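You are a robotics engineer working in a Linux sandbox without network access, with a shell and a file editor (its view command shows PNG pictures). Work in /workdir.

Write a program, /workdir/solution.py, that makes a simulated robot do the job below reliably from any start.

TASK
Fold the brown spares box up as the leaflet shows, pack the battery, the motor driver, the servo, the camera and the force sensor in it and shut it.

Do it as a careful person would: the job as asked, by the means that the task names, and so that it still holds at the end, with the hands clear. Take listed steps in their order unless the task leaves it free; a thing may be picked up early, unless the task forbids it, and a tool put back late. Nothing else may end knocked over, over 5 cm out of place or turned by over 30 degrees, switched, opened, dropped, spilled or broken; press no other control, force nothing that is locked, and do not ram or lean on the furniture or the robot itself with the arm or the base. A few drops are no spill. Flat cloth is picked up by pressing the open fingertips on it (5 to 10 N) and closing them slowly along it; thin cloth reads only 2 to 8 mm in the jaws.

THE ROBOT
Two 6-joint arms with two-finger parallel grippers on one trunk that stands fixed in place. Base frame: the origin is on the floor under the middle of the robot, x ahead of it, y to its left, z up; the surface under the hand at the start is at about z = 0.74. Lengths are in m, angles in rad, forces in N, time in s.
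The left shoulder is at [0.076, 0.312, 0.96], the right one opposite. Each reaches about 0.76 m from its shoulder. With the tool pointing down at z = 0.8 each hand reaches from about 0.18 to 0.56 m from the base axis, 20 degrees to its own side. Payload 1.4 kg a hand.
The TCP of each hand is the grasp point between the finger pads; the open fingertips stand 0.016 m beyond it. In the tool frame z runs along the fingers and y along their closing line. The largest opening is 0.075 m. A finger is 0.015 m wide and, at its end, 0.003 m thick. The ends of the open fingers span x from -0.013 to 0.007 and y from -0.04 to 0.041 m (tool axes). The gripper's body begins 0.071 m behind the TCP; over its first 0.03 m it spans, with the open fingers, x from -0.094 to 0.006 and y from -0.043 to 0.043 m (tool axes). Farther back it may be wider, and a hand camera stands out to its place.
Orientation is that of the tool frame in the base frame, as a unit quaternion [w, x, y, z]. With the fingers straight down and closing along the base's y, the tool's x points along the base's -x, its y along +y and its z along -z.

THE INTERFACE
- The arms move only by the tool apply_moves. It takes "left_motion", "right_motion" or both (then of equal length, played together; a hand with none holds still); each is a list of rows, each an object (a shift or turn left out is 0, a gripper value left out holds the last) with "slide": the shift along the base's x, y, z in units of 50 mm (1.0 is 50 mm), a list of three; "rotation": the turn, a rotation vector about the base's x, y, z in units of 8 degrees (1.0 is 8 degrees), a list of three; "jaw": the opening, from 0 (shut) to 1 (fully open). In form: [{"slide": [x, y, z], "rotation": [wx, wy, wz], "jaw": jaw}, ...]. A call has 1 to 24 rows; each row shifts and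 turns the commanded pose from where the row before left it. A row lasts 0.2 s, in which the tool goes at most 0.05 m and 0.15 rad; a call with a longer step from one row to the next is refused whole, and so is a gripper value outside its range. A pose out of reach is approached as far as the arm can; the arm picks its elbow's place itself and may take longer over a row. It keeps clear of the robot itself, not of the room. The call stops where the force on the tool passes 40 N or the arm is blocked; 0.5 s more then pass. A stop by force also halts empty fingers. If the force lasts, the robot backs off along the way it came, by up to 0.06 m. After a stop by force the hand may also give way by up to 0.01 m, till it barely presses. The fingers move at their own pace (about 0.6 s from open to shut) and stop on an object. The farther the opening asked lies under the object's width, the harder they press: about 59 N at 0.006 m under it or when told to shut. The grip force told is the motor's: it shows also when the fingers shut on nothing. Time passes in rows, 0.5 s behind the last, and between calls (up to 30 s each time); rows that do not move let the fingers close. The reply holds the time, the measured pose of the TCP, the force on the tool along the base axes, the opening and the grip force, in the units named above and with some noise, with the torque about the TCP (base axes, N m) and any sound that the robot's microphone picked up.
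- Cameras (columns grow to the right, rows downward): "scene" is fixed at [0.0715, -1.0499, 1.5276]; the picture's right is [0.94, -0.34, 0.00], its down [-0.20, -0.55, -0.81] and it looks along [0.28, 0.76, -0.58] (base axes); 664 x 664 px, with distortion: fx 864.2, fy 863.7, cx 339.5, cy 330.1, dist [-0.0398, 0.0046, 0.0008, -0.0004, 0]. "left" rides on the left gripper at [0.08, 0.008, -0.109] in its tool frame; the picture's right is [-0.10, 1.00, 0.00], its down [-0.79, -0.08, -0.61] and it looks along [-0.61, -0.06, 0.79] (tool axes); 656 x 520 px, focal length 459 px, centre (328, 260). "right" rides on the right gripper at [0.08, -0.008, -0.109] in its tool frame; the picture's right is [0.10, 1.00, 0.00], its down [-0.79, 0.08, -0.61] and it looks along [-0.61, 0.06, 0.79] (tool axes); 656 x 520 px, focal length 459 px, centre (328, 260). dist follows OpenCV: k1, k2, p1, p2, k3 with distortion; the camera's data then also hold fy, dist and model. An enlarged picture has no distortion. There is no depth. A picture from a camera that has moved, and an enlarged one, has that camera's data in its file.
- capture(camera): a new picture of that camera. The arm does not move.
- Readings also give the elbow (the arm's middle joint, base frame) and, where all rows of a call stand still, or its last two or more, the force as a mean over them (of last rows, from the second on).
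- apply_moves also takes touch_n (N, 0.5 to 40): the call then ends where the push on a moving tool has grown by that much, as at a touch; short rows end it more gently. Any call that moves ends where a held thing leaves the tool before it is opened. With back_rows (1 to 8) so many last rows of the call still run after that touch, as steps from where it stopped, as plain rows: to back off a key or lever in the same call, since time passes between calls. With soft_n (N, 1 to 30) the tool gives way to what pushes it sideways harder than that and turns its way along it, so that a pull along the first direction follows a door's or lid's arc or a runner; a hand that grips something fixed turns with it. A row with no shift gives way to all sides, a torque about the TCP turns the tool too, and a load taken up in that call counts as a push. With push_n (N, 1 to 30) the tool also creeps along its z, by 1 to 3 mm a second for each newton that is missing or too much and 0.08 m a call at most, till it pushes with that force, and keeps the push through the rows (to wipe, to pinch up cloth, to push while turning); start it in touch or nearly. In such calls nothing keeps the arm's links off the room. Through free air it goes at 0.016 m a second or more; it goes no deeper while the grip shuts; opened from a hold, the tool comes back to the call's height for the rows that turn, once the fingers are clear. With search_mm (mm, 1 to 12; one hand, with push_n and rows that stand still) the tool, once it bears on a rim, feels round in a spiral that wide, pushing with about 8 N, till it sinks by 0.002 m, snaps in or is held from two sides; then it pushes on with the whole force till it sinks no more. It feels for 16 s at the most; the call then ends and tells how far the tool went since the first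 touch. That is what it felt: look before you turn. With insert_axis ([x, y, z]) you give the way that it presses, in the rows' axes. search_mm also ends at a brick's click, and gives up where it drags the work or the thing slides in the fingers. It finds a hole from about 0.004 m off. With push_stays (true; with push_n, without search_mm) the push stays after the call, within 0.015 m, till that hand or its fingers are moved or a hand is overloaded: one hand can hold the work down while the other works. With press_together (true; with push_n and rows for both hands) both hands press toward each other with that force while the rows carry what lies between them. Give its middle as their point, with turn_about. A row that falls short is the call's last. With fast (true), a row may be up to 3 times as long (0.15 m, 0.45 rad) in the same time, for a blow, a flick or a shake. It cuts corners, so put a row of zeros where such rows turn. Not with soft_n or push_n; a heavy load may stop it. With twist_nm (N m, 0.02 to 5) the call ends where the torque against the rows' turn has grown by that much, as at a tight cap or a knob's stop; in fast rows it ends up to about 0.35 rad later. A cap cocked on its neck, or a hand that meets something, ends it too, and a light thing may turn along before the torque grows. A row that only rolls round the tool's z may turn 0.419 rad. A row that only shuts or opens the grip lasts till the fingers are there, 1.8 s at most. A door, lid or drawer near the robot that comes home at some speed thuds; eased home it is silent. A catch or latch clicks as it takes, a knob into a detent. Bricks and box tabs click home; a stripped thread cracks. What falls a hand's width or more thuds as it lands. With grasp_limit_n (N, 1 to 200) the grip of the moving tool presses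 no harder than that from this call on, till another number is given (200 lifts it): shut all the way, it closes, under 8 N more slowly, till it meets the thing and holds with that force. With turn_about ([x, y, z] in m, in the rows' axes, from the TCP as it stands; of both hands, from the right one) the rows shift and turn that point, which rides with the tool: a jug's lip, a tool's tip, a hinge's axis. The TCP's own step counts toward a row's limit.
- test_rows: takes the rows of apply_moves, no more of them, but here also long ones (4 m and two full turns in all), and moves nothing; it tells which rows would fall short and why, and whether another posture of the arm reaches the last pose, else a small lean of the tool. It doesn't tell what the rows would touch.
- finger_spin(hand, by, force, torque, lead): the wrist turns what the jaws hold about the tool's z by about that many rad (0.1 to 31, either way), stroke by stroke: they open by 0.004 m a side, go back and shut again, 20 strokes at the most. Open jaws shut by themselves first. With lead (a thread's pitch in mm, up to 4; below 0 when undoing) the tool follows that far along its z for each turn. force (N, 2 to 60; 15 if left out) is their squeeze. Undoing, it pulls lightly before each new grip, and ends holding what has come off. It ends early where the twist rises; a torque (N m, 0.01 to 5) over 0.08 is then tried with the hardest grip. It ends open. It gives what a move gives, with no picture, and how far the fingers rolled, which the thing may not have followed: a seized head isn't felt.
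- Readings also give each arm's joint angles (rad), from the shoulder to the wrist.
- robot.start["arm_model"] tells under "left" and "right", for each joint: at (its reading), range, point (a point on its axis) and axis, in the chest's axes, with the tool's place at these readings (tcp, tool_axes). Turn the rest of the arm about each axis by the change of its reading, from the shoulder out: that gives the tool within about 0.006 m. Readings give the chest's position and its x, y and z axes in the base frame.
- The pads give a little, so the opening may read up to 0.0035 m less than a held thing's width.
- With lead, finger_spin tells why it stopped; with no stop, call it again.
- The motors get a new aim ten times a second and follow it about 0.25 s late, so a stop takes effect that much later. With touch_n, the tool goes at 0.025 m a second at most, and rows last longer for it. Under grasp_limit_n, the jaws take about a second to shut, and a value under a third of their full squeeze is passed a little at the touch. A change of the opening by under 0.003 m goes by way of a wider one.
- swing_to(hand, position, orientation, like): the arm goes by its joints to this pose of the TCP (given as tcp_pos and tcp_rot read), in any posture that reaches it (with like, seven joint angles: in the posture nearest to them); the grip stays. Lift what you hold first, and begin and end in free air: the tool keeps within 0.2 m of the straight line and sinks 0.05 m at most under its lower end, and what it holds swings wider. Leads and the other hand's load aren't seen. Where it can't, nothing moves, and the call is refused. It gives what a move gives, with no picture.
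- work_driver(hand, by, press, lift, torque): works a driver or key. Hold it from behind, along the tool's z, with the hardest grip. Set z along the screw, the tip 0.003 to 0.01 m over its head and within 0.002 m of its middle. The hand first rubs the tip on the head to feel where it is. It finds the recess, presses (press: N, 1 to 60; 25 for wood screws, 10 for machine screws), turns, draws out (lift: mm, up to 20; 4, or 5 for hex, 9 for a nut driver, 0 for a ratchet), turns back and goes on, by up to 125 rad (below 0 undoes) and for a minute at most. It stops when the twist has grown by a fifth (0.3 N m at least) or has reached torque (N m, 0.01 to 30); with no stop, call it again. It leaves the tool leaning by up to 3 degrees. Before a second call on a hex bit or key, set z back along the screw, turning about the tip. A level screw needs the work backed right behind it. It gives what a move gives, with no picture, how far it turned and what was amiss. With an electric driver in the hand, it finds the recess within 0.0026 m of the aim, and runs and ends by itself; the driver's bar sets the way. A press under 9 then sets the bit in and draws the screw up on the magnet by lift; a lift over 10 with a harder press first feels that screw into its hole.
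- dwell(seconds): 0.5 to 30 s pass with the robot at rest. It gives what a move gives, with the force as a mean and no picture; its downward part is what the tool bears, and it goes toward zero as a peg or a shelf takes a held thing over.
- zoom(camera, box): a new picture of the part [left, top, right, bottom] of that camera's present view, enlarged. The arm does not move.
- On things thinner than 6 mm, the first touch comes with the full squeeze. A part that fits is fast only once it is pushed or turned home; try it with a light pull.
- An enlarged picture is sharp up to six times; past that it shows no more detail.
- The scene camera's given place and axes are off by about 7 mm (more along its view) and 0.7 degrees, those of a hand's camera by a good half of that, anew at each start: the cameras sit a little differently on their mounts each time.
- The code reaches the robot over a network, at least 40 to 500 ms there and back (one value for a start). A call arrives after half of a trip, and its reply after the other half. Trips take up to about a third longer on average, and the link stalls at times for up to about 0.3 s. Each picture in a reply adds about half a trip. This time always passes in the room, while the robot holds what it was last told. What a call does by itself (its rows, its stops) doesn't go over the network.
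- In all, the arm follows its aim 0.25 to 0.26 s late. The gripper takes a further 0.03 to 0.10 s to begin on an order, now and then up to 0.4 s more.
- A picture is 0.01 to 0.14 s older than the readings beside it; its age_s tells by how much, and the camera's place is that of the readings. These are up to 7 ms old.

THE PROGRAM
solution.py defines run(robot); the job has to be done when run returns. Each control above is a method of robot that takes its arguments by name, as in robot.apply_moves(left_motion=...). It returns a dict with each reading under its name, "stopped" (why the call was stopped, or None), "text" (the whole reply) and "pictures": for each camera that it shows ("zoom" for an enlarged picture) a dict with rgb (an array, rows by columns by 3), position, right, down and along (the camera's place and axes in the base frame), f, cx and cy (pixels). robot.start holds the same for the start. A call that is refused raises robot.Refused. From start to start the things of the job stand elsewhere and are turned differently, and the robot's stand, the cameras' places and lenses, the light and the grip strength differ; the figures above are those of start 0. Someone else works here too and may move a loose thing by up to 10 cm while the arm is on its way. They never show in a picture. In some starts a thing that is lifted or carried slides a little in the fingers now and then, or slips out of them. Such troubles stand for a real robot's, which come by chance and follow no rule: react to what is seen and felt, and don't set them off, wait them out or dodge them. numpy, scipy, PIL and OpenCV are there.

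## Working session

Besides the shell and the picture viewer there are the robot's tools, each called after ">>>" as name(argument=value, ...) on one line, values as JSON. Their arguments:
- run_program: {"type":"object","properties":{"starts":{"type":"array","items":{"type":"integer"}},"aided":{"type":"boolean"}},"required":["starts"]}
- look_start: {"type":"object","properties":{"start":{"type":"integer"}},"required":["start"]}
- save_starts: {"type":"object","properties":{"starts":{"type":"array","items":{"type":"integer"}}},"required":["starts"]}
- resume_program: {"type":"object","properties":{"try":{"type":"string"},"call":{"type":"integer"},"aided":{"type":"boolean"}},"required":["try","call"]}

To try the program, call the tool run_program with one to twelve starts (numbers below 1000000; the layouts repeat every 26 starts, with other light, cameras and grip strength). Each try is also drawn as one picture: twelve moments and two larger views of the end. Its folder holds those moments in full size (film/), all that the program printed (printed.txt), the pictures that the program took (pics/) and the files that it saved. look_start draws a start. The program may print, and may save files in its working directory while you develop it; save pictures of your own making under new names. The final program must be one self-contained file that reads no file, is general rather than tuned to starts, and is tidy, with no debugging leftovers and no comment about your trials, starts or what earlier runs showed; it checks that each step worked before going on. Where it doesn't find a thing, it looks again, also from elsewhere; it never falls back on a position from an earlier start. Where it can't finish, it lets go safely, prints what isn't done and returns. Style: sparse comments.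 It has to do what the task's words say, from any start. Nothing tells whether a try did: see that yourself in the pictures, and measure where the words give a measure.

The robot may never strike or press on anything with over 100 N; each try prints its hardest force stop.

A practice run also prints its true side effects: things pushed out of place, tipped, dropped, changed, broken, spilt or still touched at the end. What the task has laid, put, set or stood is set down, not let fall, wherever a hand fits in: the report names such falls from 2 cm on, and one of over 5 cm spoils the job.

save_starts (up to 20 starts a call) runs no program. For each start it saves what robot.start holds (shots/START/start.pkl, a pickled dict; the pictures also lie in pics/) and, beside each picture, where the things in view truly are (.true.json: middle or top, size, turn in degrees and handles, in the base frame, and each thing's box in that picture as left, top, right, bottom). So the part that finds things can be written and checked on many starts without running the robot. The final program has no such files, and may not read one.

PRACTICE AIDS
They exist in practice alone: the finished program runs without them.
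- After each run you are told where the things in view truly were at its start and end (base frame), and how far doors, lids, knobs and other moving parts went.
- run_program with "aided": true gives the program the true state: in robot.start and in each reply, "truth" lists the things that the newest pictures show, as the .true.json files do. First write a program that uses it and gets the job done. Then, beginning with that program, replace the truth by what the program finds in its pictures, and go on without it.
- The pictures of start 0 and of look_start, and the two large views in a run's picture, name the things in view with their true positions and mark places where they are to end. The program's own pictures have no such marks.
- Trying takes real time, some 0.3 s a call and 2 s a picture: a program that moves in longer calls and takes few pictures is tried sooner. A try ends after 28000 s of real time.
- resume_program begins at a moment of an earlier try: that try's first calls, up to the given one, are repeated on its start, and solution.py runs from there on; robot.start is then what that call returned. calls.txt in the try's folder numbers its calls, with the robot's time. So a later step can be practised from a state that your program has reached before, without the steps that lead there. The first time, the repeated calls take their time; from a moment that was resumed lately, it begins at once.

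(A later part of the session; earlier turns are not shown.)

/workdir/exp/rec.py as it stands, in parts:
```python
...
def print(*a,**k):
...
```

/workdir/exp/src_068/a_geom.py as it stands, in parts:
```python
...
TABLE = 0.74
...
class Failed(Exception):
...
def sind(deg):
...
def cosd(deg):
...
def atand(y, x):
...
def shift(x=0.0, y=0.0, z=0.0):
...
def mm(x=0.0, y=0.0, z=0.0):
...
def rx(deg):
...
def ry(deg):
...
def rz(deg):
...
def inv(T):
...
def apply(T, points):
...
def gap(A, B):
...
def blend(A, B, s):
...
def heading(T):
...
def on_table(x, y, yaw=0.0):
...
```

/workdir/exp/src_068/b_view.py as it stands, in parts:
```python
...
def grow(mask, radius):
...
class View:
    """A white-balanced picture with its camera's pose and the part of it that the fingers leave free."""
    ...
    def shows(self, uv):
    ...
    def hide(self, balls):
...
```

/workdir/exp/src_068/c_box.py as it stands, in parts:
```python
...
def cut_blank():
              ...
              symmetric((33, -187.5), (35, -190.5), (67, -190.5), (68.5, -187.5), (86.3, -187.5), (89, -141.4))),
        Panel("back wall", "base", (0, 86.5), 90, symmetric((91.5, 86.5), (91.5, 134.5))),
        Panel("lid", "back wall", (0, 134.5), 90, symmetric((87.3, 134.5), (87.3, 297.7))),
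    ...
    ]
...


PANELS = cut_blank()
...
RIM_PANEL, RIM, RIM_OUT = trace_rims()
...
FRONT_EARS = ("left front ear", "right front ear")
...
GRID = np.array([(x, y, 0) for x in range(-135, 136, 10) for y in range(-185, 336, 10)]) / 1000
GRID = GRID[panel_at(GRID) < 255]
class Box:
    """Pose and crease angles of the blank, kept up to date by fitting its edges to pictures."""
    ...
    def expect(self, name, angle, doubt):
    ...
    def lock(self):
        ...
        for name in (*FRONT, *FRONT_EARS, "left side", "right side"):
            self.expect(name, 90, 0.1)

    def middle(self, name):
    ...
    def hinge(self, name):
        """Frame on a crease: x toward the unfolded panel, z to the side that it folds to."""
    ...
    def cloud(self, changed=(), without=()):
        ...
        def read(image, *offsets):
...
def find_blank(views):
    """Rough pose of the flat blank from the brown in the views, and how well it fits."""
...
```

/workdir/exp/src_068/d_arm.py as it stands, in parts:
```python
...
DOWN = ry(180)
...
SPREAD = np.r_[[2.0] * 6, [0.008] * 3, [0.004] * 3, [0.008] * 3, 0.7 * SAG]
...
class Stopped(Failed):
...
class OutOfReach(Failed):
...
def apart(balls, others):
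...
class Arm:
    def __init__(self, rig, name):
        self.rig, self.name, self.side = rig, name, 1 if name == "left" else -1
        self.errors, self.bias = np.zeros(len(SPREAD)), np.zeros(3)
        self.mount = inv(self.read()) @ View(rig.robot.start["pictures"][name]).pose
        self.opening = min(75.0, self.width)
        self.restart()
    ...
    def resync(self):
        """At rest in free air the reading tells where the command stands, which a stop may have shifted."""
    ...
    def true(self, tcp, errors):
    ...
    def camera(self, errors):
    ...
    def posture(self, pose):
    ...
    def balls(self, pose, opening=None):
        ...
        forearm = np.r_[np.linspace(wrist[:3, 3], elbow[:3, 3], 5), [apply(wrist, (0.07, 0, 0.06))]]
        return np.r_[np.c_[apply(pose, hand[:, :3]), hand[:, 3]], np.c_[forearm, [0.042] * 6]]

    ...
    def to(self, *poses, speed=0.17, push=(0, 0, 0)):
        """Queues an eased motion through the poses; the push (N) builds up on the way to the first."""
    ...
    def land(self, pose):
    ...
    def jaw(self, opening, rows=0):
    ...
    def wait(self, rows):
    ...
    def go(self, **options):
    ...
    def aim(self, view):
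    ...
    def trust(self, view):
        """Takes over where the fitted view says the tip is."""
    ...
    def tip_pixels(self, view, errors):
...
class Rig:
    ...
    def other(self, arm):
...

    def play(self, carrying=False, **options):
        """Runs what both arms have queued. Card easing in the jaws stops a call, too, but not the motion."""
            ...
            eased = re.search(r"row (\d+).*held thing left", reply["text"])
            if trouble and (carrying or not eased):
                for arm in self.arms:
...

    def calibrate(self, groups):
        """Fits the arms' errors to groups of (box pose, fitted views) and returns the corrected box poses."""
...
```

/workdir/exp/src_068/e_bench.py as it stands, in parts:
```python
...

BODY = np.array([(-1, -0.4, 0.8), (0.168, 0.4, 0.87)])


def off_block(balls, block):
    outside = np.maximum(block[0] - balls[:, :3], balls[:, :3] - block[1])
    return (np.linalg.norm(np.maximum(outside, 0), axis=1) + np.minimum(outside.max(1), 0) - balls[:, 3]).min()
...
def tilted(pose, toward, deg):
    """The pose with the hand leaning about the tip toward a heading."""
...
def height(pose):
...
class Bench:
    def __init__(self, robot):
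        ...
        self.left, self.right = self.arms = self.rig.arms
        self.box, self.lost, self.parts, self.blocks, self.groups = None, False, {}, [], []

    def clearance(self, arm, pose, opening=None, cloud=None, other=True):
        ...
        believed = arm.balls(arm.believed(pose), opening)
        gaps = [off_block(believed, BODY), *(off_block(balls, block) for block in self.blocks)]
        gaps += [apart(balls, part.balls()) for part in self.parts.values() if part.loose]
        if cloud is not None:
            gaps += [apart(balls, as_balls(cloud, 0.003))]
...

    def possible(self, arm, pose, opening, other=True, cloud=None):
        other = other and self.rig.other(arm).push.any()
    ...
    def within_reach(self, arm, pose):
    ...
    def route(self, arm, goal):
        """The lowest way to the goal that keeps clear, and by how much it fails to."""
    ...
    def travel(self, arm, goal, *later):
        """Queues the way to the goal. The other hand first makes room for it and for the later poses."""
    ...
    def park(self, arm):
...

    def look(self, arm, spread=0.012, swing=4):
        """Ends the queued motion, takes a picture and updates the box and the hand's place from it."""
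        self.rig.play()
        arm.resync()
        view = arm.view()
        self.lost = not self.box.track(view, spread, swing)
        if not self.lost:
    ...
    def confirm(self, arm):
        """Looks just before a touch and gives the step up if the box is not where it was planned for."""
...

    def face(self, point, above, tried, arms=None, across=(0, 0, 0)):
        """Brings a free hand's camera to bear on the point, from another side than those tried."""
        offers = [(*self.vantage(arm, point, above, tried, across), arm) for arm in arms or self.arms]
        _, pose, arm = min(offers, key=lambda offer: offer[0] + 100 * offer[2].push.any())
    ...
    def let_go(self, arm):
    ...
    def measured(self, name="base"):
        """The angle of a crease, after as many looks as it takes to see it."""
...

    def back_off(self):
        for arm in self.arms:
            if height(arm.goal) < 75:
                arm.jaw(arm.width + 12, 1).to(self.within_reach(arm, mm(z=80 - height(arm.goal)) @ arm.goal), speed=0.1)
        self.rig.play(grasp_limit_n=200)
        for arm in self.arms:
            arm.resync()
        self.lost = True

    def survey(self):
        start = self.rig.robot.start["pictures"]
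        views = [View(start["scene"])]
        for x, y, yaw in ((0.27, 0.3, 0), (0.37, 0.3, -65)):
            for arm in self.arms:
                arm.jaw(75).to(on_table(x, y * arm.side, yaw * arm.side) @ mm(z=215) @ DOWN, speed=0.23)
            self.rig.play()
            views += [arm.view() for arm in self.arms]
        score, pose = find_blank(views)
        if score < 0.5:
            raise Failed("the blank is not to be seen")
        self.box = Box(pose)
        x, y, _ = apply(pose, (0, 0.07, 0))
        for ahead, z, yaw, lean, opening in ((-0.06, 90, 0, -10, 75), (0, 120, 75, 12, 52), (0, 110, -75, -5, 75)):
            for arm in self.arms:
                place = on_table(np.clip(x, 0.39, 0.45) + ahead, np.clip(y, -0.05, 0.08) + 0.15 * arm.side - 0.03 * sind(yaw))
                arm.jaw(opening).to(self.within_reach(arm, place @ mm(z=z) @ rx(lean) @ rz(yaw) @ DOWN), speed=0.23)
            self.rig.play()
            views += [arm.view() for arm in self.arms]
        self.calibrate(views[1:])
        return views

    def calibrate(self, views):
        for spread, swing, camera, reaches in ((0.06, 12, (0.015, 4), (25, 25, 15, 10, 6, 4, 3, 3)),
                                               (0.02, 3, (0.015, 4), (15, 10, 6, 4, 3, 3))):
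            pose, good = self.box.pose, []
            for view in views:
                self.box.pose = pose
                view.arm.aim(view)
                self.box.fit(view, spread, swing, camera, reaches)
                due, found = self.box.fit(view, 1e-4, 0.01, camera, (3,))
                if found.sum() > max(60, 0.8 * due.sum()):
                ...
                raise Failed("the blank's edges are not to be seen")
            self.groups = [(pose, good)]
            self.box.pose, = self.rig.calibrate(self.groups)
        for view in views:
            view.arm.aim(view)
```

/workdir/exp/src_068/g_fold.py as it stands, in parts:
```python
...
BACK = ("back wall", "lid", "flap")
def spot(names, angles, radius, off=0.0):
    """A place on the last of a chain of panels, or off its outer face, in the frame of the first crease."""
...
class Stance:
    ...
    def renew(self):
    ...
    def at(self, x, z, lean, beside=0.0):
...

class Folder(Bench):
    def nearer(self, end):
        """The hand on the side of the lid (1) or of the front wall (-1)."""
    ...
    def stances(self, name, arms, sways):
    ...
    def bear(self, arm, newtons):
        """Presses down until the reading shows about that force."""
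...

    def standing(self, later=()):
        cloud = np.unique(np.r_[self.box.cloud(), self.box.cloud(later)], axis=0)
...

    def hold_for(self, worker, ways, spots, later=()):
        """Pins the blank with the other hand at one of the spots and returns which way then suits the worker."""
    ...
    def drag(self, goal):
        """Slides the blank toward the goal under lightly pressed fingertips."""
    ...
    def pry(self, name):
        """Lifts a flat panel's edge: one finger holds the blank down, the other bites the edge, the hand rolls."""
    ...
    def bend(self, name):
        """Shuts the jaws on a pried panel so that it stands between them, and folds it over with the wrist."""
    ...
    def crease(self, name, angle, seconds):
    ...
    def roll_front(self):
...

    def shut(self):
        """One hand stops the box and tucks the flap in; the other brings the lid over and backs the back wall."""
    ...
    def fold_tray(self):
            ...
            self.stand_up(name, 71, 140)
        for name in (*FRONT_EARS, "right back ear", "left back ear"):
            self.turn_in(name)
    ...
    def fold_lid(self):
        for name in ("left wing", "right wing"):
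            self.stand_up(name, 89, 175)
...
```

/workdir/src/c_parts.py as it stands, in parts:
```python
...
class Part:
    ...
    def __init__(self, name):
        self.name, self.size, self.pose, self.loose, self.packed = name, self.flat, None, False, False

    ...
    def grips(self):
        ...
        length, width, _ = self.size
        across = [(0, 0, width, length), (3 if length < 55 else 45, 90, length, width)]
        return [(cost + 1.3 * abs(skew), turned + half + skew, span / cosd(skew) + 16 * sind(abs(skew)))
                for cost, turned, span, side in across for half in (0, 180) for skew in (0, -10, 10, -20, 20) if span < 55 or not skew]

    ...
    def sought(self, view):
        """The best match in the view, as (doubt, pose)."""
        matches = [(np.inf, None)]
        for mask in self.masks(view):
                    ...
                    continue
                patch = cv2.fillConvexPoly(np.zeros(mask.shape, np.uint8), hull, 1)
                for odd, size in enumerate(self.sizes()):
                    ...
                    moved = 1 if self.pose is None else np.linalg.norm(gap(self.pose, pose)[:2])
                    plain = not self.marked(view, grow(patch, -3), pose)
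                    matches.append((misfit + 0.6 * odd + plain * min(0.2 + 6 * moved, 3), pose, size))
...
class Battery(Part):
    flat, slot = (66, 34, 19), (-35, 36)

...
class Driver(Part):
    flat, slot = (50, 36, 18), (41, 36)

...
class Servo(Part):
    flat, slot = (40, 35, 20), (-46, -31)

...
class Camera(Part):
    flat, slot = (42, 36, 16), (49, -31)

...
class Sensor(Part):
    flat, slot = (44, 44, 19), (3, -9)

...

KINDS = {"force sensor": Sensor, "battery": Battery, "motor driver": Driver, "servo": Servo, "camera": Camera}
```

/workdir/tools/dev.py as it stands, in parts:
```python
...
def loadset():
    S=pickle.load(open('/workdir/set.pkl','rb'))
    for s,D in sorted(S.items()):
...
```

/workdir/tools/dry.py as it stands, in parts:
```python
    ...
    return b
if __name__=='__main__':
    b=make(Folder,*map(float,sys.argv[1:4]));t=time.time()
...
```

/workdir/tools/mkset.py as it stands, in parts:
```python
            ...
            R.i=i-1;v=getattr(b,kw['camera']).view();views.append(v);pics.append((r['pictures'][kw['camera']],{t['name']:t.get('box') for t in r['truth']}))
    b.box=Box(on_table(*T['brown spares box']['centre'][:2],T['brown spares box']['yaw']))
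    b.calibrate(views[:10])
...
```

```bash
cd /workdir && python3 - <<'E'
import re
def sub(f,a,b,n=1):
    s=open(f).read(); assert s.count(a)>=1,(f,a); open(f,'w').write(s.replace(a,b) if n==0 else s.replace(a,b,n))
def between(f,a,b,new):
    s=open(f).read(); i=s.index(a); j=s.index(b,i) if b else len(s); open(f,'w').write(s[:i]+new+s[j:]); return s[i:j]
open('tools/ed.py','w').write('''def sub(f,a,b,n=1):
    f='/workdir/src/'+f if '/' not in f else f
    s=open(f).read(); assert s.count(a)>=1,(f,a); open(f,'w').write(s.replace(a,b) if n==0 else s.replace(a,b,n))
def between(f,a,b,new):
    f='/workdir/src/'+f if '/' not in f else f
    s=open(f).read(); i=s.index(a); j=s.index(b,i) if b else len(s); open(f,'w').write(s[:i]+new+s[j:]); return s[i:j]
''')
P='src/c_parts.py'
sub(P,"self.name, self.size, self.pose, self.loose, self.packed = name, self.flat, None, False, False","self.name, self.size, self.pose, self.lying, self.packed = name, self.flat, None, False, False")
sub(P,"""        across = [(0, 0, width, length), (3 if length < 55 else 45, 90, length, width)]""","""        across = [(0, 0, width), (3 if length < 55 else 45, 90, length)]""")
sub(P,"for cost, turned, span, side in across","for cost, turned, span in across")
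sub(P,'"""The best match in the view, as (doubt, pose)."""\n        matches = [(np.inf, None)]','"""The best match in the view, as (misfit, pose, size as it lies)."""\n        matches = [(np.inf, None, None)]')
sub(P,"patch = cv2.fillConvexPoly(np.zeros(mask.shape, np.uint8), hull, 1)","patch = grow(cv2.fillConvexPoly(np.zeros(mask.shape, np.uint8), hull, 1), -3)")
sub(P,"plain = not self.marked(view, grow(patch, -3), pose)","plain = not (patch.any() and self.marked(view, patch, pose))")
sub(P,"flat, slot = (66, 34, 19), (-35, 36)","flat, slot = (65, 33, 18), (35, 36, 0)")
sub(P,"(50, 36, 18), (41, 36)","(50, 36, 18), (2, -28, 90)")
sub(P,"(40, 35, 20), (-46, -31)","(40, 35, 20), (-40, 35, 0)")
sub(P,"(42, 36, 16), (49, -31)","(42, 36, 16), (50, -27, 90)")
sub(P,"(44, 44, 19), (3, -9)","(44, 44, 19), (-48, -26, 0)")

A='src/d_arm.py'
sub(A,"        self.errors, self.bias = np.zeros(len(SPREAD)), np.zeros(3)\n","        self.errors, self.bias = np.zeros(len(SPREAD)), np.zeros(3)\n        self.load = self.hold = None\n")
sub(A,"        return np.r_[np.c_[apply(pose, hand[:, :3]), hand[:, 3]], np.c_[forearm, [0.042] * 6]]",
"        load = self.load.balls(pose @ inv(self.hold.frame())) if self.load else np.zeros((0, 4))\n        return np.r_[load, np.c_[apply(pose, hand[:, :3]), hand[:, 3]], np.c_[forearm, [0.042] * 6]]")
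sub(A,"def play(self, carrying=False, **options):","def play(self, **options):")
sub(A,"if trouble and (carrying or not eased):","if trouble and (self.left.load or self.right.load or not eased):")

B='src/e_bench.py'
sub(B,"self.box, self.lost, self.parts, self.blocks, self.groups = None, False, {}, [], []",
"self.parts = [kind(name) for name, kind in KINDS.items()]\n        self.box, self.lost, self.blocks = None, False, []")
sub(B,"""        gaps = [off_block(believed, BODY), *(off_block(balls, block) for block in self.blocks)]
        gaps += [apart(balls, part.balls()) for part in self.parts.values() if part.loose]""",
"""        gaps = [off_block(believed, BODY), *(off_block(balls, block) for block in self.blocks)]
        gaps += [apart(balls, part.balls()) for part in self.parts if part.lying]
        gaps += [z - radius - TABLE for _, _, z, radius in balls[balls[:, 3] > 0.016]]""")
sub(B,"""    def look(self, arm, spread=0.012, swing=4):
        \"\"\"Ends the queued motion, takes a picture and updates the box and the hand's place from it.\"\"\"
        self.rig.play()
        arm.resync()
        view = arm.view()
""","""    def glance(self, arm):
        \"\"\"Ends the queued motion, takes a picture and notes the parts that it shows.\"\"\"
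        self.rig.play()
        arm.resync()
        view = arm.view()
        view.parts = []
        for part in self.parts:
            misfit, pose, size = part.sought(view)
            if misfit < 1.9 and part not in (self.left.load, self.right.load):
                part.pose, part.size, part.lying = pose, size, True
                view.parts.append(part)
        for balls in [part.balls() for part in self.parts if part.lying] + [arm.balls(arm.pose)[:-32]] * bool(arm.load):
            view.hide(balls)
        return view

    def look(self, arm, spread=0.012, swing=4):
        \"\"\"Also updates the box and the hand's place from the picture.\"\"\"
        view = self.glance(arm)
""")
sub(B,"    def face(self, point, above, tried, arms=None, across=(0, 0, 0)):","    def face(self, point, above, tried, across=(0, 0, 0)):")
sub(B,"for arm in arms or self.arms]","for arm in self.arms if not arm.load]")
between(B,"    def back_off(self):","    def calibrate(self, views):",'''    def back_off(self):
        self.lost = True
        for _ in range(3):
            for arm in self.arms:
                rise = max(80 - height(arm.goal), 25 * (height(arm.goal) < 125))
                arm.jaw(0 if arm.load else arm.width + 12, 1).to(self.within_reach(arm, mm(z=rise) @ arm.goal), speed=0.1)
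            with contextlib.suppress(Stopped):
                self.rig.play()
                break
        for arm in self.arms:
            arm.resync()
            if arm.load and arm.width < 12:
                arm.load.pose, arm.load = on_table(*arm.pose[:2, 3]), None
            arm.wait(1).go(grasp_limit_n=PART_GRIP if arm.load else 200)

    def overlook(self, x, y, yaw, lean):
        for arm in self.arms:
            pose = tilted(on_table(x, y * arm.side, yaw * arm.side) @ mm(z=215) @ DOWN, 180, lean)
            lack, way = self.route(arm.jaw(0 if arm.load else 75), self.within_reach(arm, pose))
            if lack < 0.01 and self.possible(arm, way[-1], 75):
                arm.to(*way, speed=0.23)
        return [self.glance(arm) for arm in self.arms]

    def search(self, parts):
        for lookout in LOOKOUTS[2:] + LOOKOUTS[:2]:
            if not all(part.lying for part in parts):
                self.overlook(*lookout)
        for part in parts:
            if not part.lying:
                raise Failed(f"the {part.name} is not to be seen")

    def survey(self):
        views = [View(self.rig.robot.start["pictures"]["scene"]), *self.overlook(*LOOKOUTS[0])]
        for lookout in LOOKOUTS[1:]:
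            views += self.overlook(*lookout)
            score, pose = find_blank(views)
            if score > 0.5:
                break
        else:
            raise Failed("the blank is not to be seen")
        self.box = Box(pose)
        x, y, _ = apply(pose, (0, 0.07, 0))
        for ahead, z, yaw, lean, opening in ((-0.06, 90, 0, -10, 75), (0, 120, 75, 12, 52), (0, 110, -75, -5, 75)):
            for arm in self.arms:
                place = on_table(np.clip(x, 0.39, 0.45) + ahead, np.clip(y, -0.05, 0.08) + 0.15 * arm.side - 0.03 * sind(yaw))
                arm.jaw(opening).to(self.within_reach(arm, place @ mm(z=z) @ rx(lean) @ rz(yaw) @ DOWN), speed=0.23)
            views += [self.glance(arm) for arm in self.arms]
        self.calibrate(views[1:])
        for part in self.parts:
            part.pose = None
            misfit, pose, size = min((part.sought(view) for view in views[1:]), key=lambda match: match[0])
            part.lying = misfit < 1.9
            if part.lying:
                part.pose, part.size = pose, size
        self.search(self.parts)

''')
sub(B,"""            self.groups = [(pose, good)]
            self.box.pose, = self.rig.calibrate(self.groups)
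        for view in views:
            view.arm.aim(view)""","""            self.box.pose = self.rig.calibrate(pose, good)
        for view in views:
            view.free[3:-3, 3:-3] = True
            view.arm.aim(view)""")
sub(B,"BODY = np.array([(-1, -0.4, 0.8), (0.168, 0.4, 0.87)])\n","""BODY = np.array([(-1, -0.4, 0.8), (0.168, 0.4, 0.87)])
LOOKOUTS = [(0.27, 0.3, 0, 0), (0.37, 0.28, -65, 0), (0.42, 0.28, 0, 24), (0.36, 0.28, 80, 0), (0.24, 0.3, 100, 12),
            (0.47, 0.28, 80, 12), (0.47, 0.28, 0, 24), (0.47, 0.2, 0, 24), (0.36, 0.28, -100, 0), (0.24, 0.3, -60, 24)]
PART_GRIP = 30
""")
between(A,"    def calibrate(self, groups):",None,'''    def calibrate(self, pose, views):
        """Fits the arms' errors to views fitted to the blank at that pose, and returns the corrected pose."""
        noise = np.diag(np.r_[[0.0006] * 3, [0.002] * 3] ** 2)
        whiten = [np.linalg.inv(np.linalg.cholesky(view.covariance[:6, :6] + noise)) for view in views]

        def unpacked(x):
            return dict(zip(self.arms, x[:-3].reshape(2, -1) * SPREAD)), shift(*x[-3:-1] / 20) @ pose @ rz(10 * x[-1])

        def misses(x):
            errors, box = unpacked(x)
            result = []
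            for view, weights in zip(views, whiten):
                arm = view.arm
                result += [*weights @ gap(arm.true(view.tcp, errors[arm]) @ arm.camera(errors[arm]), box @ view.in_box)]
                for seen, due in zip(view.tips, arm.tip_pixels(view, errors[arm])):
                    result += [] if seen is None else [*(seen - due) / 0.7]
            return np.r_[x, 2.5 * np.arcsinh(np.array(result) / 2.5)]

        guess = np.r_[self.left.errors / SPREAD, self.right.errors / SPREAD, np.zeros(3)]
        errors, box = unpacked(least_squares(misses, guess, method="lm", ftol=1e-3).x)
        for arm in self.arms:
            arm.errors, arm.bias = errors[arm], np.zeros(3)
            arm.goal = arm.true(arm.sent, arm.errors)
        return box


''')
sub(P,'KINDS = {"force sensor": Sensor, "battery": Battery, "motor driver": Driver, "servo": Servo, "camera": Camera}','KINDS = {"battery": Battery, "motor driver": Driver, "servo": Servo, "camera": Camera, "force sensor": Sensor}')

G='src/g_fold.py'
st=between(G,"    def standing(self","    def hold_for(","")
sub(B,"    def possible(self, arm",st+"    def possible(self, arm")
sub(G,"class Folder(Bench):","class Folder(Mover):")
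between(G,"    def shut(self):",None,'''    def stance_for(self, name, arm, places, opening):
        for stance in self.stances(name, [arm], (0, -10, 10, -20, 20)):
            if all(self.possible(arm, stance.at(*place), opening) for place in places):
                return stance
        raise OutOfReach("the lid is out of reach")

    def shut(self):
        """One hand stops the box while the other brings the lid over and stays astride its crease."""
        box, now = self.box, [self.box.angle[name] for name in BACK[:2]]
        coming = [(*spot(BACK[:2], now, radius, off), -45) for radius, off in ((170, 35), (55, 14))]
        pushing = [(opening, (*spot(BACK[:2], np.maximum(angles, now), 53 + angles[1] / 10, 3), -45, opening / 2))
                   for *angles, opening in ((50, 4, 20), (70, 8, 45), (90, 12, 62), (90, 32, 62), (90, 48, 62))]
        if sum(now) > 120:
            coming, pushing = [(10, 125, -38), (10, 100, -38)], [(62, (12, 55, -38, -31))]
        front = self.stance_for("front wall", self.nearer(-1), [(5, 0, -42), (30, 97, 0), (-34, 65, -36), (-28, 133, 0)], 0)
        back = self.stance_for("back wall", self.nearer(1), [*coming, pushing[-1][1], (-3, 35, -16, -31)], 62)
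        stop, arm, forward = front.arm, back.arm, front.hinge[:3, 0]
        self.travel(arm.jaw(0), back.at(*coming[0])).go()
        self.confirm(self.travel(stop.jaw(75), front.at(45, 90, -25)))
        front.renew(), back.renew()
        self.bear(stop.jaw(0).to(front.at(30, 40, -42)).land(front.at(5, -0.5, -42)), 16)
        box.expect("back wall", 86, 2)
        box.expect("lid", 71, 5)
        box.expect("flap", box.angle["flap"], 4)
        arm.to(back.at(*coming[1])).go()
        for opening, place in pushing:
            arm.jaw(opening).to(back.at(*place), speed=0.06, push=2 * forward).go()
        arm.to(back.at(-2, 36, -38, -31), speed=0.05, push=2 * forward).go()
        arm.to(back.at(-2, 35, -15, -31), speed=0.05, push=2 * forward + (0, 0, -3)).wait(3).go()
        arm.to(back.at(-1, 35, -38, -31), speed=0.05, push=forward + (0, 0, -2)).go()
        self.look(stop.to(front.at(14, 10, -42), front.at(48, 45, -30), front.at(40, 130, -25)))
        if self.lost or box.angle["back wall"] + box.angle["lid"] < 146:
            raise Stopped("the lid would not come down")
        self.tuck_flap(front.renew(), back.renew())

    def tuck_flap(self, front, back):
        """Creases the flap by its edge, then takes the lid's corner between the fingers and leads the flap in."""
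        box, arm, stay, forward = self.box, front.arm, back.arm, front.hinge[:3, 0]
        lid, flap = box.angle["lid"] + box.angle["back wall"] - 87, min(box.angle["flap"], 62)

        def at_edge(lid, flap, off=0):
            x, z = spot(BACK, (87, lid, flap), 40)
            return front.at(off - 168 - x, z - 9, min(0, 20 - 0.42 * flap))

        def astride(lid, flap, above, off=2):
            (x, z), (flap_x, flap_z) = spot(BACK[:2], (87, lid), 137, above), spot(BACK, (87, lid, flap), 21, off)
            arm.jaw(np.hypot(flap_x - x, flap_z - z))
            return front.at(-173 - (x + flap_x) / 2, (z + flap_z) / 2, atand(flap_z - z, x - flap_x))

        def lean_on(pose, newtons, down=0.0):
            stay.to(stay.goal, push=(1 + newtons / 3) * forward + (0, 0, -2))
            arm.to(pose, speed=0.05, push=-newtons * (forward + (0, 0, down))).go()

        arm.to(at_edge(lid, flap, 14)).go()
        box.expect("flap", 62, 15)
        for *angles, newtons in ((lid, flap, 0), ((lid + 72) / 2, (flap + 80) / 2, 1.5), (72, 85, 3), (72, 110, 4), (71, 135, 5)):
            lean_on(at_edge(*angles), newtons)
        stay.wait(5).to(stay.goal, push=forward + (0, 0, -2))
        arm.wait(4).to(at_edge(72, 85, 5), at_edge(70, 55, 10), front.at(15, 130, -15)).go()
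        arm.to(mm(z=20) @ astride(lid, 62, 8, 12)).to(astride(lid, 62, 8, 12)).go()
        box.expect("lid", 71, 8)
        for *place, newtons in ((lid, 62, 7, 0), (71, 88, 6, 3), (71, 116, 4, 5), (77, 116, 2, 5), (84, 106, 2, 5)):
            lean_on(astride(*place), newtons, 0.4)
        if height(arm.pose) > height(arm.goal) + 9:
            raise Stopped("the flap sits on the front wall")
        stay.to(stay.goal, push=forward + (0, 0, -2))
        for lid, opening, lean in ((84, 45, -20), (87, 60, -10), (92.5, 60, -10)):
            x, z = spot(BACK[:2], (87, lid), 137, 2)
            arm.jaw(opening).to(front.at(-173 - x, z, lean, opening / 2), speed=0.05, push=(0, 0, -3)).go()
        stay.to(back.at(8, 60, -38, -31), back.at(25, 110, -30)).go()
        box.expect("lid", 91, 6)
        box.expect("flap", 88, 2)
        self.look(arm.jaw(75).to(self.within_reach(arm, front.at(20, 140, -15))))


''')
open('src/f_move.py','w').write('''# Moving parts.

class Hold:
    """How the jaws sit on a part: their turn against it, the width between them and the hand's lean."""

    def __init__(self, turned, span, pitch, sway):
        self.turned, self.span, self.pitch, self.sway = turned, span, pitch, sway
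        self.opening = min(75, span + 24)

    def frame(self, shut=True, righted=0.0):
        """The hand in the part's frame. Shutting squares the part in the jaws; righting the hand tilts the part."""
        low = 1 + 6 * sind(abs(self.pitch)) + self.opening / 2 * sind(abs(self.sway))
        turned, sway = (90 * round(self.turned / 90), 0) if shut else (self.turned, self.sway)
        centre = mm(z=8 + 24 * sind(abs(self.pitch) * righted))
        return centre @ rz(turned) @ ry(self.pitch * (1 - righted)) @ rx(sway) @ DOWN @ mm(z=(8 - low) / cosd(self.pitch))


class Mover(Bench):
    def awkwardness(self, arm, pose, above, opening, cloud):
        slack = min(arm.slack(pose), arm.slack(above))
        if slack < 2:
            return np.inf
        return max(0, 8 - slack) + 3000 * max(0, 0.005 - self.clearance(arm, pose, opening, cloud, False))

    def best_release(self, arm, hold, places, cloud):
        best = (np.inf, None, None)
        for (cost, place), righted in itertools.product(places, (0, 0.5, 1) if hold.pitch else (0,)):
            cost, pose = cost + abs(hold.pitch) * righted, place @ hold.frame(righted=righted)
            if cost < best[0]:
                cost += self.awkwardness(arm, pose, mm(z=72) @ pose, hold.span + 6, cloud)
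                best = min(best, (cost, pose, place), key=lambda entry: entry[0])
        return best

    def best_grasp(self, part, places):
        cloud, best, releases, part.lying = self.standing(), (np.inf, None, None), {}, False
        holds = sorted((cost + 0.6 * abs(pitch) + 2 * abs(sway), turned, span, pitch, sway) for (cost, turned, span), pitch, sway
                       in itertools.product(part.grips(), (0, -12, 12, -22, 22, -30, 30, -37, 37), (0, -8, 8)))
        for (cost, *style), arm in itertools.product(holds, self.arms):
            if cost > best[0] - 20:
                break
            hold = Hold(*style)
            pose = part.pose @ hold.frame(shut=False)
            cost += self.awkwardness(arm, pose, pose @ mm(z=-48), hold.opening, cloud)
            cost += min(np.abs(arm.posture(pose @ mm(z=-48)) - arm.posture(arm.goal)).max() / 4, 20)
            if cost < best[0]:
                key = arm, round(hold.turned / 90) % 4, hold.pitch
                if key not in releases:
                    releases[key] = self.best_release(arm, hold, places, cloud)[0]
                best = min(best, (cost + releases[key], arm, hold), key=lambda entry: entry[0])
        part.lying = True
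        if best[1] is None:
            raise Failed(f"the {part.name} is out of reach")
        return best[1:]

    def locate(self, part):
        part.lying, tried = False, []
        for above in (110, 150, 150):
            if not part.lying:
                self.glance(self.face(part.pose[:3, 3], above, tried))
        self.search([part])

    def pick(self, part, places):
        """Looks from just over the part until it lies as planned, and takes it up."""
        seen = False
        for _ in range(6):
            if not part.lying:
                self.locate(part)
            arm, hold = self.best_grasp(part, places)
            grasp = part.pose @ hold.frame(shut=False)
            if seen and np.linalg.norm(gap(arm.goal, grasp @ mm(z=-48)) * (1, 1, 1, 0.06, 0.06, 0.06)) < 0.022:
                break
            view = self.glance(self.travel(arm.jaw(75), grasp @ mm(z=-48), grasp))
            arm.trust(view)
            seen = part.lying = part in view.parts
        else:
            raise Stopped(f"the {part.name} does not lie still")
        print('pick', part.name, arm.name, part.pose[:2, 3] * 1000, heading(part.pose), vars(hold))
        part.lying = False
        arm.jaw(hold.opening).to(grasp @ mm(z=-30), grasp @ mm(z=-7), speed=0.1).to(grasp, speed=0.03, push=(0, 0, -3)).go()
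        arm.jaw(0, 1).go(grasp_limit_n=PART_GRIP)
        if arm.width < 14:
            raise Stopped(f"the jaws missed the {part.name}")
        arm.load, arm.hold, hold.span = part, hold, arm.width + 2
        return arm.to(grasp @ mm(z=-36), speed=0.1).go()

    def carry(self, arm, goal):
        """Goes round the far side of the lid, so that the part stays over the bench."""
        to_box, far = inv(self.box.pose), np.sign(self.box.pose[0, 0])
        (x, y, _), (_, goal_y, _) = 1000 * apply(to_box, [arm.goal[:3, 3], goal[:3, 3]])
        if self.box.locked and y > 110 > goal_y:
            corners = [(x, max(y, 335), 40), (150 * far, 335, 40)] if x * far < 120 else []
            for corner in [*corners, (150 * far, 70, 72)]:
                point = apply(self.box.pose, np.array(corner) / 1000)
                there, then = (atand(y - 0.3 * arm.side, x - 0.06) for x, y, _ in (point, goal[:3, 3]))
                self.travel(arm, self.within_reach(arm, frame((rz(there - then) @ goal)[:3, :3], point)))
        return self.travel(arm, goal).go()

    def put(self, arm, places, in_box):
        part, before = arm.load, self.box.pose
        arm.load = None
        _, pose, place = self.best_release(arm, arm.hold, places, self.standing())
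        arm.load = part
        if pose is None:
            raise Failed(f"there is no place for the {part.name} within reach")
        self.carry(arm, mm(z=72 if in_box else 36) @ pose)
        if in_box:
            self.confirm(arm)
            pose, place = (self.box.pose @ inv(before) @ T for T in (pose, place))
        if arm.width < 12:
            raise Stopped(f"the {part.name} has slipped")
        arm.to(mm(z=55 if in_box else 30) @ pose).to(mm(z=14) @ pose, speed=0.09).to(pose, speed=0.03).go()
        arm.load, part.pose, part.lying = None, place, True
        arm.jaw(arm.width + 10, 1).wait(1).to(pose @ mm(z=-26), mm(z=72) @ pose, speed=0.1).go(grasp_limit_n=200)

    def move(self, part, places, in_box=False):
        arm = next((arm for arm in self.arms if arm.load is part), None) or self.pick(part, places)
        self.put(arm, places, in_box)
        return arm

    def slots(self, part):
        """Places in the box for a part, with their cost, around its own and clear of those packed."""
        x, y, yaw = part.slot
        places = []
        for turned in (0, 180, 90, 270):
            offers = []
            for right, back in itertools.product(range(-12, 13, 4), repeat=2):
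                place = mm(x + right, y + back, 4) @ rz(yaw + turned)
                over = np.abs(1000 * apply(place, part.shape(part.size))[:, :2] - (0, 2)) - (72, 62)
                gaps = [apart(part.balls(self.box.pose @ place), other.balls()) for other in self.parts if other.packed and other is not part]
                cost = 0.6 * np.hypot(right, back) + 4 * max(0, over.max()) + 3000 * max(0, 0.002 - min(gaps, default=1))
                offers.append((cost + abs(sind(turned)) * (part.size[0] - part.size[1]), self.box.pose @ place))
            places += sorted(offers, key=lambda offer: offer[0])[:5]
        return sorted(places, key=lambda offer: offer[0])

    def inside(self, part):
        return part.lying and np.all(np.abs((inv(self.box.pose) @ part.pose)[:2, 3]) < (0.064, 0.054))

    def pack(self, part):
        self.measured()
        if not part.lying and part not in (self.left.load, self.right.load):
            self.locate(part)
        if not self.inside(part):
            arm = self.move(part, self.slots(part), in_box=True)
            view = self.look(arm.jaw(75, 1))
            print('packed', [(p.name, (inv(self.box.pose) @ p.pose)[:2, 3] * 1000) for p in view.parts])
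        part.packed = self.inside(part)


''')
open('src/h_job.py','w').write('''# The job.

class Job(Folder):
    def lay_out(self):
        """Takes the bench to reach as far as the things on it, and picks the blank's working place."""
        blank, parts = self.box.cloud(), np.array([part.pose[:3, 3] for part in self.parts])
        low, high = np.r_[blank, parts].min(0), np.r_[blank, parts].max(0)
        edge = min(parts[:, 0].min() - 0.03, blank[:, 0].min() + 0.025)
        self.blocks = [np.array([(low[0] + 0.12, -2, 0), (2, low[1] - 0.08, 0.98)]), np.array([(-1, max(high[1] + 0.13, 0.55), 0), (2, 2, 2)])]
        self.spots = np.array([(x, y, TABLE) for x in np.arange(max(edge + 0.035, 0.25), 0.61, 0.02)
                               for y in np.arange(low[1] + 0.005, max(high[1], 0.48), 0.02) if x < blank[:, 0].max() - 0.03 or y > 0.36])
        facing, x = np.sign(self.box.pose[1, 1]), np.clip(edge + 0.08, 0.375, 0.395)
        least = low[1] + (0.29 if facing > 0 else 0.36)

        def cost(y):
            self.site = on_table(x, y, 90 - 90 * facing)
            return 300 * abs(y - 0.03 * facing) + 1500 * max(0, least - y) + np.clip(-600 * self.room(parts), 0, 12).sum()

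        cost(min(np.arange(-0.03, 0.085, 0.01), key=cost))
        print('site', self.site[:2, 3] * 1000, self.room(parts) * 1000, parts[:, :2].ravel() * 1000)

    def room(self, points):
        """By how much a part at each point would be clear of the work on the blank and of its way there."""
        outline = np.r_[RIM[::3], GRID[::5]]
        work = apply(self.site, np.r_[outline, [(x, -0.215, 0) for x in (-0.02, 0.02)]])
        way = np.concatenate([apply(blend(self.box.pose, self.site, share), outline) for share in (0.25, 0.5, 0.75)])
        return np.min([np.linalg.norm(points[:, None] - cloud, axis=2).min(1) - margin for cloud, margin in ((work, 0.07), (way, 0.04))], axis=0)

    def make_room(self, allowed):
        """Sets parts that lie in the way aside."""
        for part in self.parts:
            def better_spots():
                here, others = part.pose[:3, 3], np.array([other.pose[:3, 3] for other in self.parts if other is not part])
                room = np.minimum(self.room(self.spots), np.linalg.norm(self.spots[:, None] - others, axis=2).min(1) - 0.08)
                reach = np.hypot(self.spots[:, 0] - 0.06, self.spots[:, 1] - 0.3 * np.sign(here[1]))
                costs = np.linalg.norm(self.spots - here, axis=1) - 12 * np.minimum(room, 0.015) + 5 * np.maximum(reach - 0.5, 0)
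                now = self.room(here[None])[0]
                return [self.spots[i] for i in np.argsort(costs)[:3] if now < -allowed and room[i] > now + 0.018 and reach[i] < 0.58]

            def step(attempt):
                self.move(part, [(2 * i, shift(*spot) @ rz(yaw)) for i, spot in enumerate(spots) for yaw in range(0, 360, 30)])
                spots.clear()

            spots = better_spots()
            self.insist(f"the {part.name} would not be set aside", lambda: not spots, step, settled=False)

    def insist(self, complaint, done, step, tries=5, settled=True):
        """Repeats a step, with the blank at its working place, until it has worked."""
        cramped = False
        for attempt in range(tries):
            try:
                if done():
                    return
                if cramped:
                    self.drag(shift(-0.01 * (attempt % 3)) @ self.site)
                elif settled:
                    self.settle()
                cramped = False
                step(attempt)
            except Stopped as e:
                print('STOPPED', e)
                self.back_off()
            except OutOfReach as e:
                print('REACH', e)
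                cramped = True
        if not done():
            raise Failed(complaint)

    def settle(self):
        def placed():
            self.measured()
            off = gap(self.box.pose, self.site)
            return abs(off[0]) < 0.028 and abs(off[1]) < 0.035 and abs(off[5]) < 0.15

        self.make_room(0.035)
        self.insist("the blank would not slide into place", placed, lambda attempt: self.drag(self.site), 8, False)

    def lift_edge(self, name):
        self.insist(f"the {name} would not lift", lambda: PANELS[name].width * sind(min(self.measured(name), 90)) > 10.5,
                    lambda attempt: self.pry(name), tries=9)

    def raise_panel(self, name):
        def step(attempt):
            self.lift_edge(name)
            self.bend(name)

        self.insist(f"the {name} would not rise", lambda: self.measured(name) > 42, step)

    def stand_up(self, name, least, angle):
        self.raise_panel(name)
        self.insist(f"the {name} would not stay up", lambda: self.measured(name) > least,
                    lambda attempt: self.crease(name, angle + attempt, 2 + attempt))

    def turn_in(self, name):
        least, short = (86, 0) if "back" in name else (55, 26)
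        self.insist(f"the {name} would not stay in", lambda: self.box.angle[name] > 45 and self.measured(name) > least,
                    lambda attempt: self.fold_ear(name, short, 1.5 + attempt))

    def prepare(self):
        self.survey()
        self.lay_out()
        self.make_room(0.005)

    def fold_tray(self):
        for name in ("right side", "left side"):
            self.stand_up(name, 71, 140)
        for name in (*FRONT_EARS, "right back ear", "left back ear"):
            self.turn_in(name)
        self.lift_edge("inner wall")
        self.insist("the inner wall's tabs would not go home", lambda: self.box.locked, lambda attempt: self.roll_front(), tries=4)

    def fold_lid(self):
        for name in ("left wing", "right wing"):
            self.stand_up(name, 89, 175)
        self.raise_panel("flap")
        for name in ("left wing", "right wing", "left back ear", "right back ear"):
            self.box.expect(name, self.box.angle[name], 0.1)
        self.insist("the back wall would not rise", lambda: self.measured("back wall") > 28, lambda attempt: self.raise_back(), tries=4)

    def fill(self):
        for part in self.parts:
            self.insist(f"the {part.name} would not go in", lambda: part.packed, lambda attempt: self.pack(part), 7, False)

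    def close(self):
        self.insist("the lid would not shut", lambda: self.measured("back wall") + self.measured("lid") > 174,
                    lambda attempt: self.shut(), settled=False)

    def retire(self):
        for arm in self.arms:
            if arm.load:
                free = self.spots[self.room(self.spots) > -0.02]
                spots = free[np.argsort(np.linalg.norm(free - arm.pose[:3, 3], axis=1))[:6]]
                self.put(arm, [(0, shift(*spot) @ rz(yaw)) for spot in spots for yaw in range(0, 360, 30)], False)
            self.let_go(arm)
        for arm in self.arms:
            self.park(arm).go()


def run(robot):
    job = Job(robot)
    steps = [("find the blank and the parts", job.prepare), ("fold the tray", job.fold_tray), ("fold the lid", job.fold_lid),
             ("pack the parts", job.fill), ("shut the box", job.close)]
    try:
        while steps:
            steps[0][1]()
            steps.pop(0)
        print("The box is folded, packed and shut.")
    except (Failed, robot.Refused) as trouble:
        print(f"Stopped, as {trouble}. Not done: {', '.join(name for name, _ in steps)}.")
        job.back_off()
    with contextlib.suppress(Failed, robot.Refused):
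        job.retire()
''')
C='src/c_box.py'
sub(C,"""            self.expect(name, 90, 0.1)
""","""            self.expect(name, {"wall top": 79, "inner wall": 100}.get(name, 90), 0.1)
""")
E
echo "WATCH=0" > exp/main.py; ./mk main
cat > tools/dry2.py <<'E'
# whole-job kinematic dry run on a known layout
from dry import *
import builtins
def world(s):
    S=pickle.load(open('/workdir/set.pkl','rb'))[s];return S['T']
def job(T,seed=0):
    b=make(Job,*T['brown spares box']['centre'][:2],T['brown spares box']['yaw'],seed)
    for p in b.parts: p.pose=on_table(*T[p.name]['centre'][:2],T[p.name]['yaw']);p.lying=True
    return b
class V: pass
def glance(s,arm):
    s.rig.play();v=V();v.parts=[p for p in s.parts if p not in(s.left.load,s.right.load)]
    for p in v.parts: p.lying=True
    return v
def look(s,arm,*a):
    v=glance(s,arm);v.parts=[];s.box.unseen.clear();s.lost=False;return v
Bench.glance=glance;Bench.look=look;Arm.trust=lambda s,v:None
_w=Arm.width
_bg=Mover.best_grasp
def bg(s,part,places):
    t=time.time();arm,h=_bg(s,part,places);arm.fake=h.span;CPU.append(time.time()-t);return arm,h
Mover.best_grasp=bg;CPU=[]
_put=Mover.put
def put(s,arm,*a): _put(s,arm,*a);arm.fake=0
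Mover.put=put
Arm.width=property(lambda s:max(getattr(s,'fake',0)-2,_w.fget(s)))
_r=Folder.roll_front
def r(s):
    _r(s);s.box.lock()
Folder.roll_front=r
if __name__=='__main__':
  for n in map(int,sys.argv[2:]):
    print('=== layout',n);b=job(world(n));t=time.time();CPU.clear();R=b.rig.robot
    try:
        b.lay_out();b.make_room(0.005);print('room',b.room(np.array([p.pose[:3,3] for p in b.parts])).round(3),[p.pose[:2,3].round(2).tolist() for p in b.parts],R.t)
        if sys.argv[1]=='all': b.fold_tray();b.fold_lid()
        else:
            b.settle();b.box.lock();b.box.angle.update({'left back ear':90,'right back ear':90,'left wing':95,'right wing':95,'flap':37,'back wall':36})
        t1=R.t;b.fill();t2=R.t;print([((inv(b.box.pose)@p.pose)[:2,3]*1e3).round().tolist()+[round(heading(inv(b.box.pose)@p.pose))] for p in b.parts]);b.close();b.retire()
        print('sim',round(t1),round(t2-t1),round(R.t-t2),'cpu',round(time.time()-t),'plan',np.round(max(CPU),1))
    except Failed as e: print('FAILED',e)
E
(./py tools/dry2.py short 0 1 2 3 4 5 6 > v/d1.txt 2>&1 & ./py tools/dry2.py short 7 8 9 10 11 12 > v/d2.txt 2>&1; wait); cat v/d1.txt v/d2.txt | grep -v -E "^(pick|packed)" | cut -c1-220
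```

```text
=== layout 0
site [375.  30.] [-55.4982  28.4762  91.7217 115.3115 -62.7889] [ 443.  382.  536.  402.  472. -353.  286. -376.  426.  291.]
room [0.032 0.028 0.092 0.115 0.032] [[0.44, 0.47], [0.54, 0.4], [0.47, -0.35], [0.29, -0.38], [0.34, 0.47]] 35.6
[[35.0, 36.0, 180], [2.0, -28.0, -90], [-40.0, 35.0, 0], [50.0, -27.0, 90], [-48.0, -26.0, 0]]
sim 50 117 68 cpu 5 plan 0.0
=== layout 1
site [395.  80.] [-1.0441 89.0539 24.0851 -2.6679 23.5597] [ 515.  478.  658.  487.  411. -229.  488. -173.  635.  397.]
room [-0.001  0.089  0.024 -0.003  0.024] [[0.52, 0.48], [0.66, 0.49], [0.41, -0.23], [0.49, -0.17], [0.64, 0.4]] 4.6000000000000005
[[35.0, 36.0, 0], [2.0, -28.0, 90], [-40.0, 31.0, 180], [46.0, -27.0, -90], [-48.0, -26.0, 180]]
sim 19 113 68 cpu 10 plan 0.6
=== layout 2
site [395.  30.] [-62.7889 -11.0025  69.5737 125.2996  86.6684] [ 364.  109.  625.  243.  374. -364.  563. -426.  663.  369.]
room [0.015 0.022 0.07  0.125 0.087] [[0.54, 0.4], [0.46, 0.46], [0.37, -0.36], [0.56, -0.43], [0.66, 0.37]] 42.00000000000001
[[35.0, 36.0, 180], [2.0, -28.0, -90], [-40.0, 35.0, 0], [50.0, -27.0, 90], [-48.0, -26.0, 90]]
sim 59 115 68 cpu 8 plan 0.4
=== layout 3
site [377.0165  30.    ] [-56.087   41.3715  89.0777   5.0271  88.9082] [ 425.  280.  615.  308.  366. -368.  355. -260.  669.  179.]
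room [0.021 0.041 0.089 0.005 0.089] [[0.53, 0.4], [0.62, 0.31], [0.37, -0.37], [0.36, -0.26], [0.67, 0.18]] 20.6
[[35.0, 36.0, 0], [2.0, -28.0, 90], [-40.0, 35.0, 180], [50.0, -27.0, -90], [-48.0, -26.0, 90]]
sim 37 107 68 cpu 7 plan 0.7
=== layout 4
site [375.  30.] [-11.2831  58.5039   6.1957  14.3801  25.0306] [ 250.  385.  376.  496.  215. -185.  387. -269.  597.  242.]
room [0.019 0.059 0.006 0.014 0.025] [[0.25, 0.44], [0.38, 0.5], [0.22, -0.18], [0.39, -0.27], [0.6, 0.24]] 21.6
[[35.0, 36.0, 0], [2.0, -28.0, 90], [-40.0, 35.0, 180], [50.0, -27.0, 0], [-48.0, -26.0, 90]]
sim 35 117 69 cpu 10 plan 0.1
=== layout 5
site [375.  30.] [ 69.0676 155.4825 -33.5183 -60.2871  59.8692] [ 638.  213.  530.  430.  284. -336.  278. -207.  370.  374.]
room [ 0.069  0.155  0.017 -0.006  0.06 ] [[0.64, 0.21], [0.53, 0.43], [0.56, -0.33], [0.5, -0.33], [0.37, 0.37]] 38.0
[[35.0, 32.0, 180], [2.0, -28.0, 90], [-40.0, 35.0, 0], [50.0, -27.0, 180], [-48.0, -26.0, 180]]
REACH the lid is out of reach
REACH the lid is out of reach
REACH the lid is out of reach
REACH the lid is out of reach
REACH the lid is out of reach
FAILED the lid would not shut
=== layout 6
site [375.  30.] [ 14.22   146.4116 -61.6931  38.462  -60.2528] [ 562.  362.  703.  380.  323. -168.  313. -285.  356.  337.]
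room [0.014 0.146 0.017 0.038 0.023] [[0.56, 0.36], [0.7, 0.38], [0.46, -0.28], [0.31, -0.28], [0.36, 0.46]] 36.599999999999994
[[35.0, 36.0, 0], [2.0, -28.0, -90], [-40.0, 35.0, 0], [50.0, -27.0, -90], [-48.0, -26.0, 0]]
sim 55 108 68 cpu 7 plan 0.7
=== layout 7
site [375.  60.] [ 89.4522 -32.4234  -1.6831  40.25   -34.4473] [ 605.  455.  534.  351.  293. -195.  519. -249.  336.  433.]
room [ 0.089  0.026 -0.002  0.04   0.009] [[0.6, 0.46], [0.5, 0.48], [0.29, -0.2], [0.52, -0.25], [0.34, 0.48]] 36.0
[[35.0, 36.0, 180], [2.0, -28.0, -90], [-40.0, 35.0, 180], [50.0, -27.0, -90], [-48.0, -26.0, 0]]
sim 50 110 68 cpu 7 plan 0.1
=== layout 8
site [382.9068  30.    ] [-24.1826  43.2773   7.0882  61.6063 -38.2968] [ 361.  413.  624.  203.  350. -261.  512. -279.  483.  374.]
room [0.029 0.043 0.007 0.062 0.015] [[0.36, 0.47], [0.62, 0.2], [0.35, -0.26], [0.51, -0.28], [0.54, 0.39]] 37.6
[[35.0, 36.0, 180], [2.0, -28.0, 90], [-40.0, 35.0, 180], [50.0, -27.0, -90], [-48.0, -26.0, 180]]
sim 52 115 68 cpu 8 plan 0.1
=== layout 9
site [375.  60.] [ 39.0191 -33.3789 -39.553   44.6254  -2.439 ] [ 258.  495.  209.  203.  228. -105.  234. -226.  520.  401.]
room [ 0.039  0.012  0.016  0.045 -0.002] [[0.26, 0.5], [0.35, 0.48], [0.45, -0.22], [0.23, -0.23], [0.52, 0.4]] 40.00000000000001
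[[35.0, 36.0, 0], [2.0, -28.0, -90], [-40.0, 35.0, 180], [50.0, -27.0, 90], [-48.0, -26.0, -90]]
sim 40 119 69 cpu 7 plan 0.2
=== layout 10
site [395.  30.] [-66.1829  85.0806  59.8725  42.5311 101.3548] [ 377.  331.  647.  394.  356. -320.  499. -322.  727.  311.]
room [0.026 0.085 0.06  0.043 0.101] [[0.38, 0.46], [0.65, 0.39], [0.36, -0.32], [0.5, -0.32], [0.73, 0.31]] 19.0
FAILED the force sensor is out of reach
=== layout 11
site [375.  80.] [ 22.5254  91.8625   3.2462 -16.3996  -8.4966] [ 535.  482.  654.  443.  401. -208.  492. -148.  388.  479.]
room [ 0.023  0.092  0.003  0.023 -0.008] [[0.54, 0.48], [0.65, 0.44], [0.4, -0.21], [0.51, -0.18], [0.39, 0.48]] 21.200000000000003
[[35.0, 36.0, 180], [2.0, -24.0, 90], [-40.0, 31.0, 180], [50.0, -27.0, 90], [-48.0, -26.0, 0]]
sim 37 114 69 cpu 11 plan 0.2
=== layout 12
site [375.  40.] [-41.2512   2.1031  37.898   11.5414  89.895 ] [ 303.  406.  572.  326.  243. -243.  323. -250.  274.  534.]
room [0.028 0.002 0.038 0.012 0.09 ] [[0.35, 0.47], [0.57, 0.33], [0.24, -0.24], [0.32, -0.25], [0.27, 0.53]] 20.400000000000006
[[35.0, 36.0, 0], [2.0, -28.0, 90], [-40.0, 35.0, 180], [50.0, -27.0, 0], [-48.0, -26.0, 180]]
sim 34 115 69 cpu 8 plan 0.2
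```

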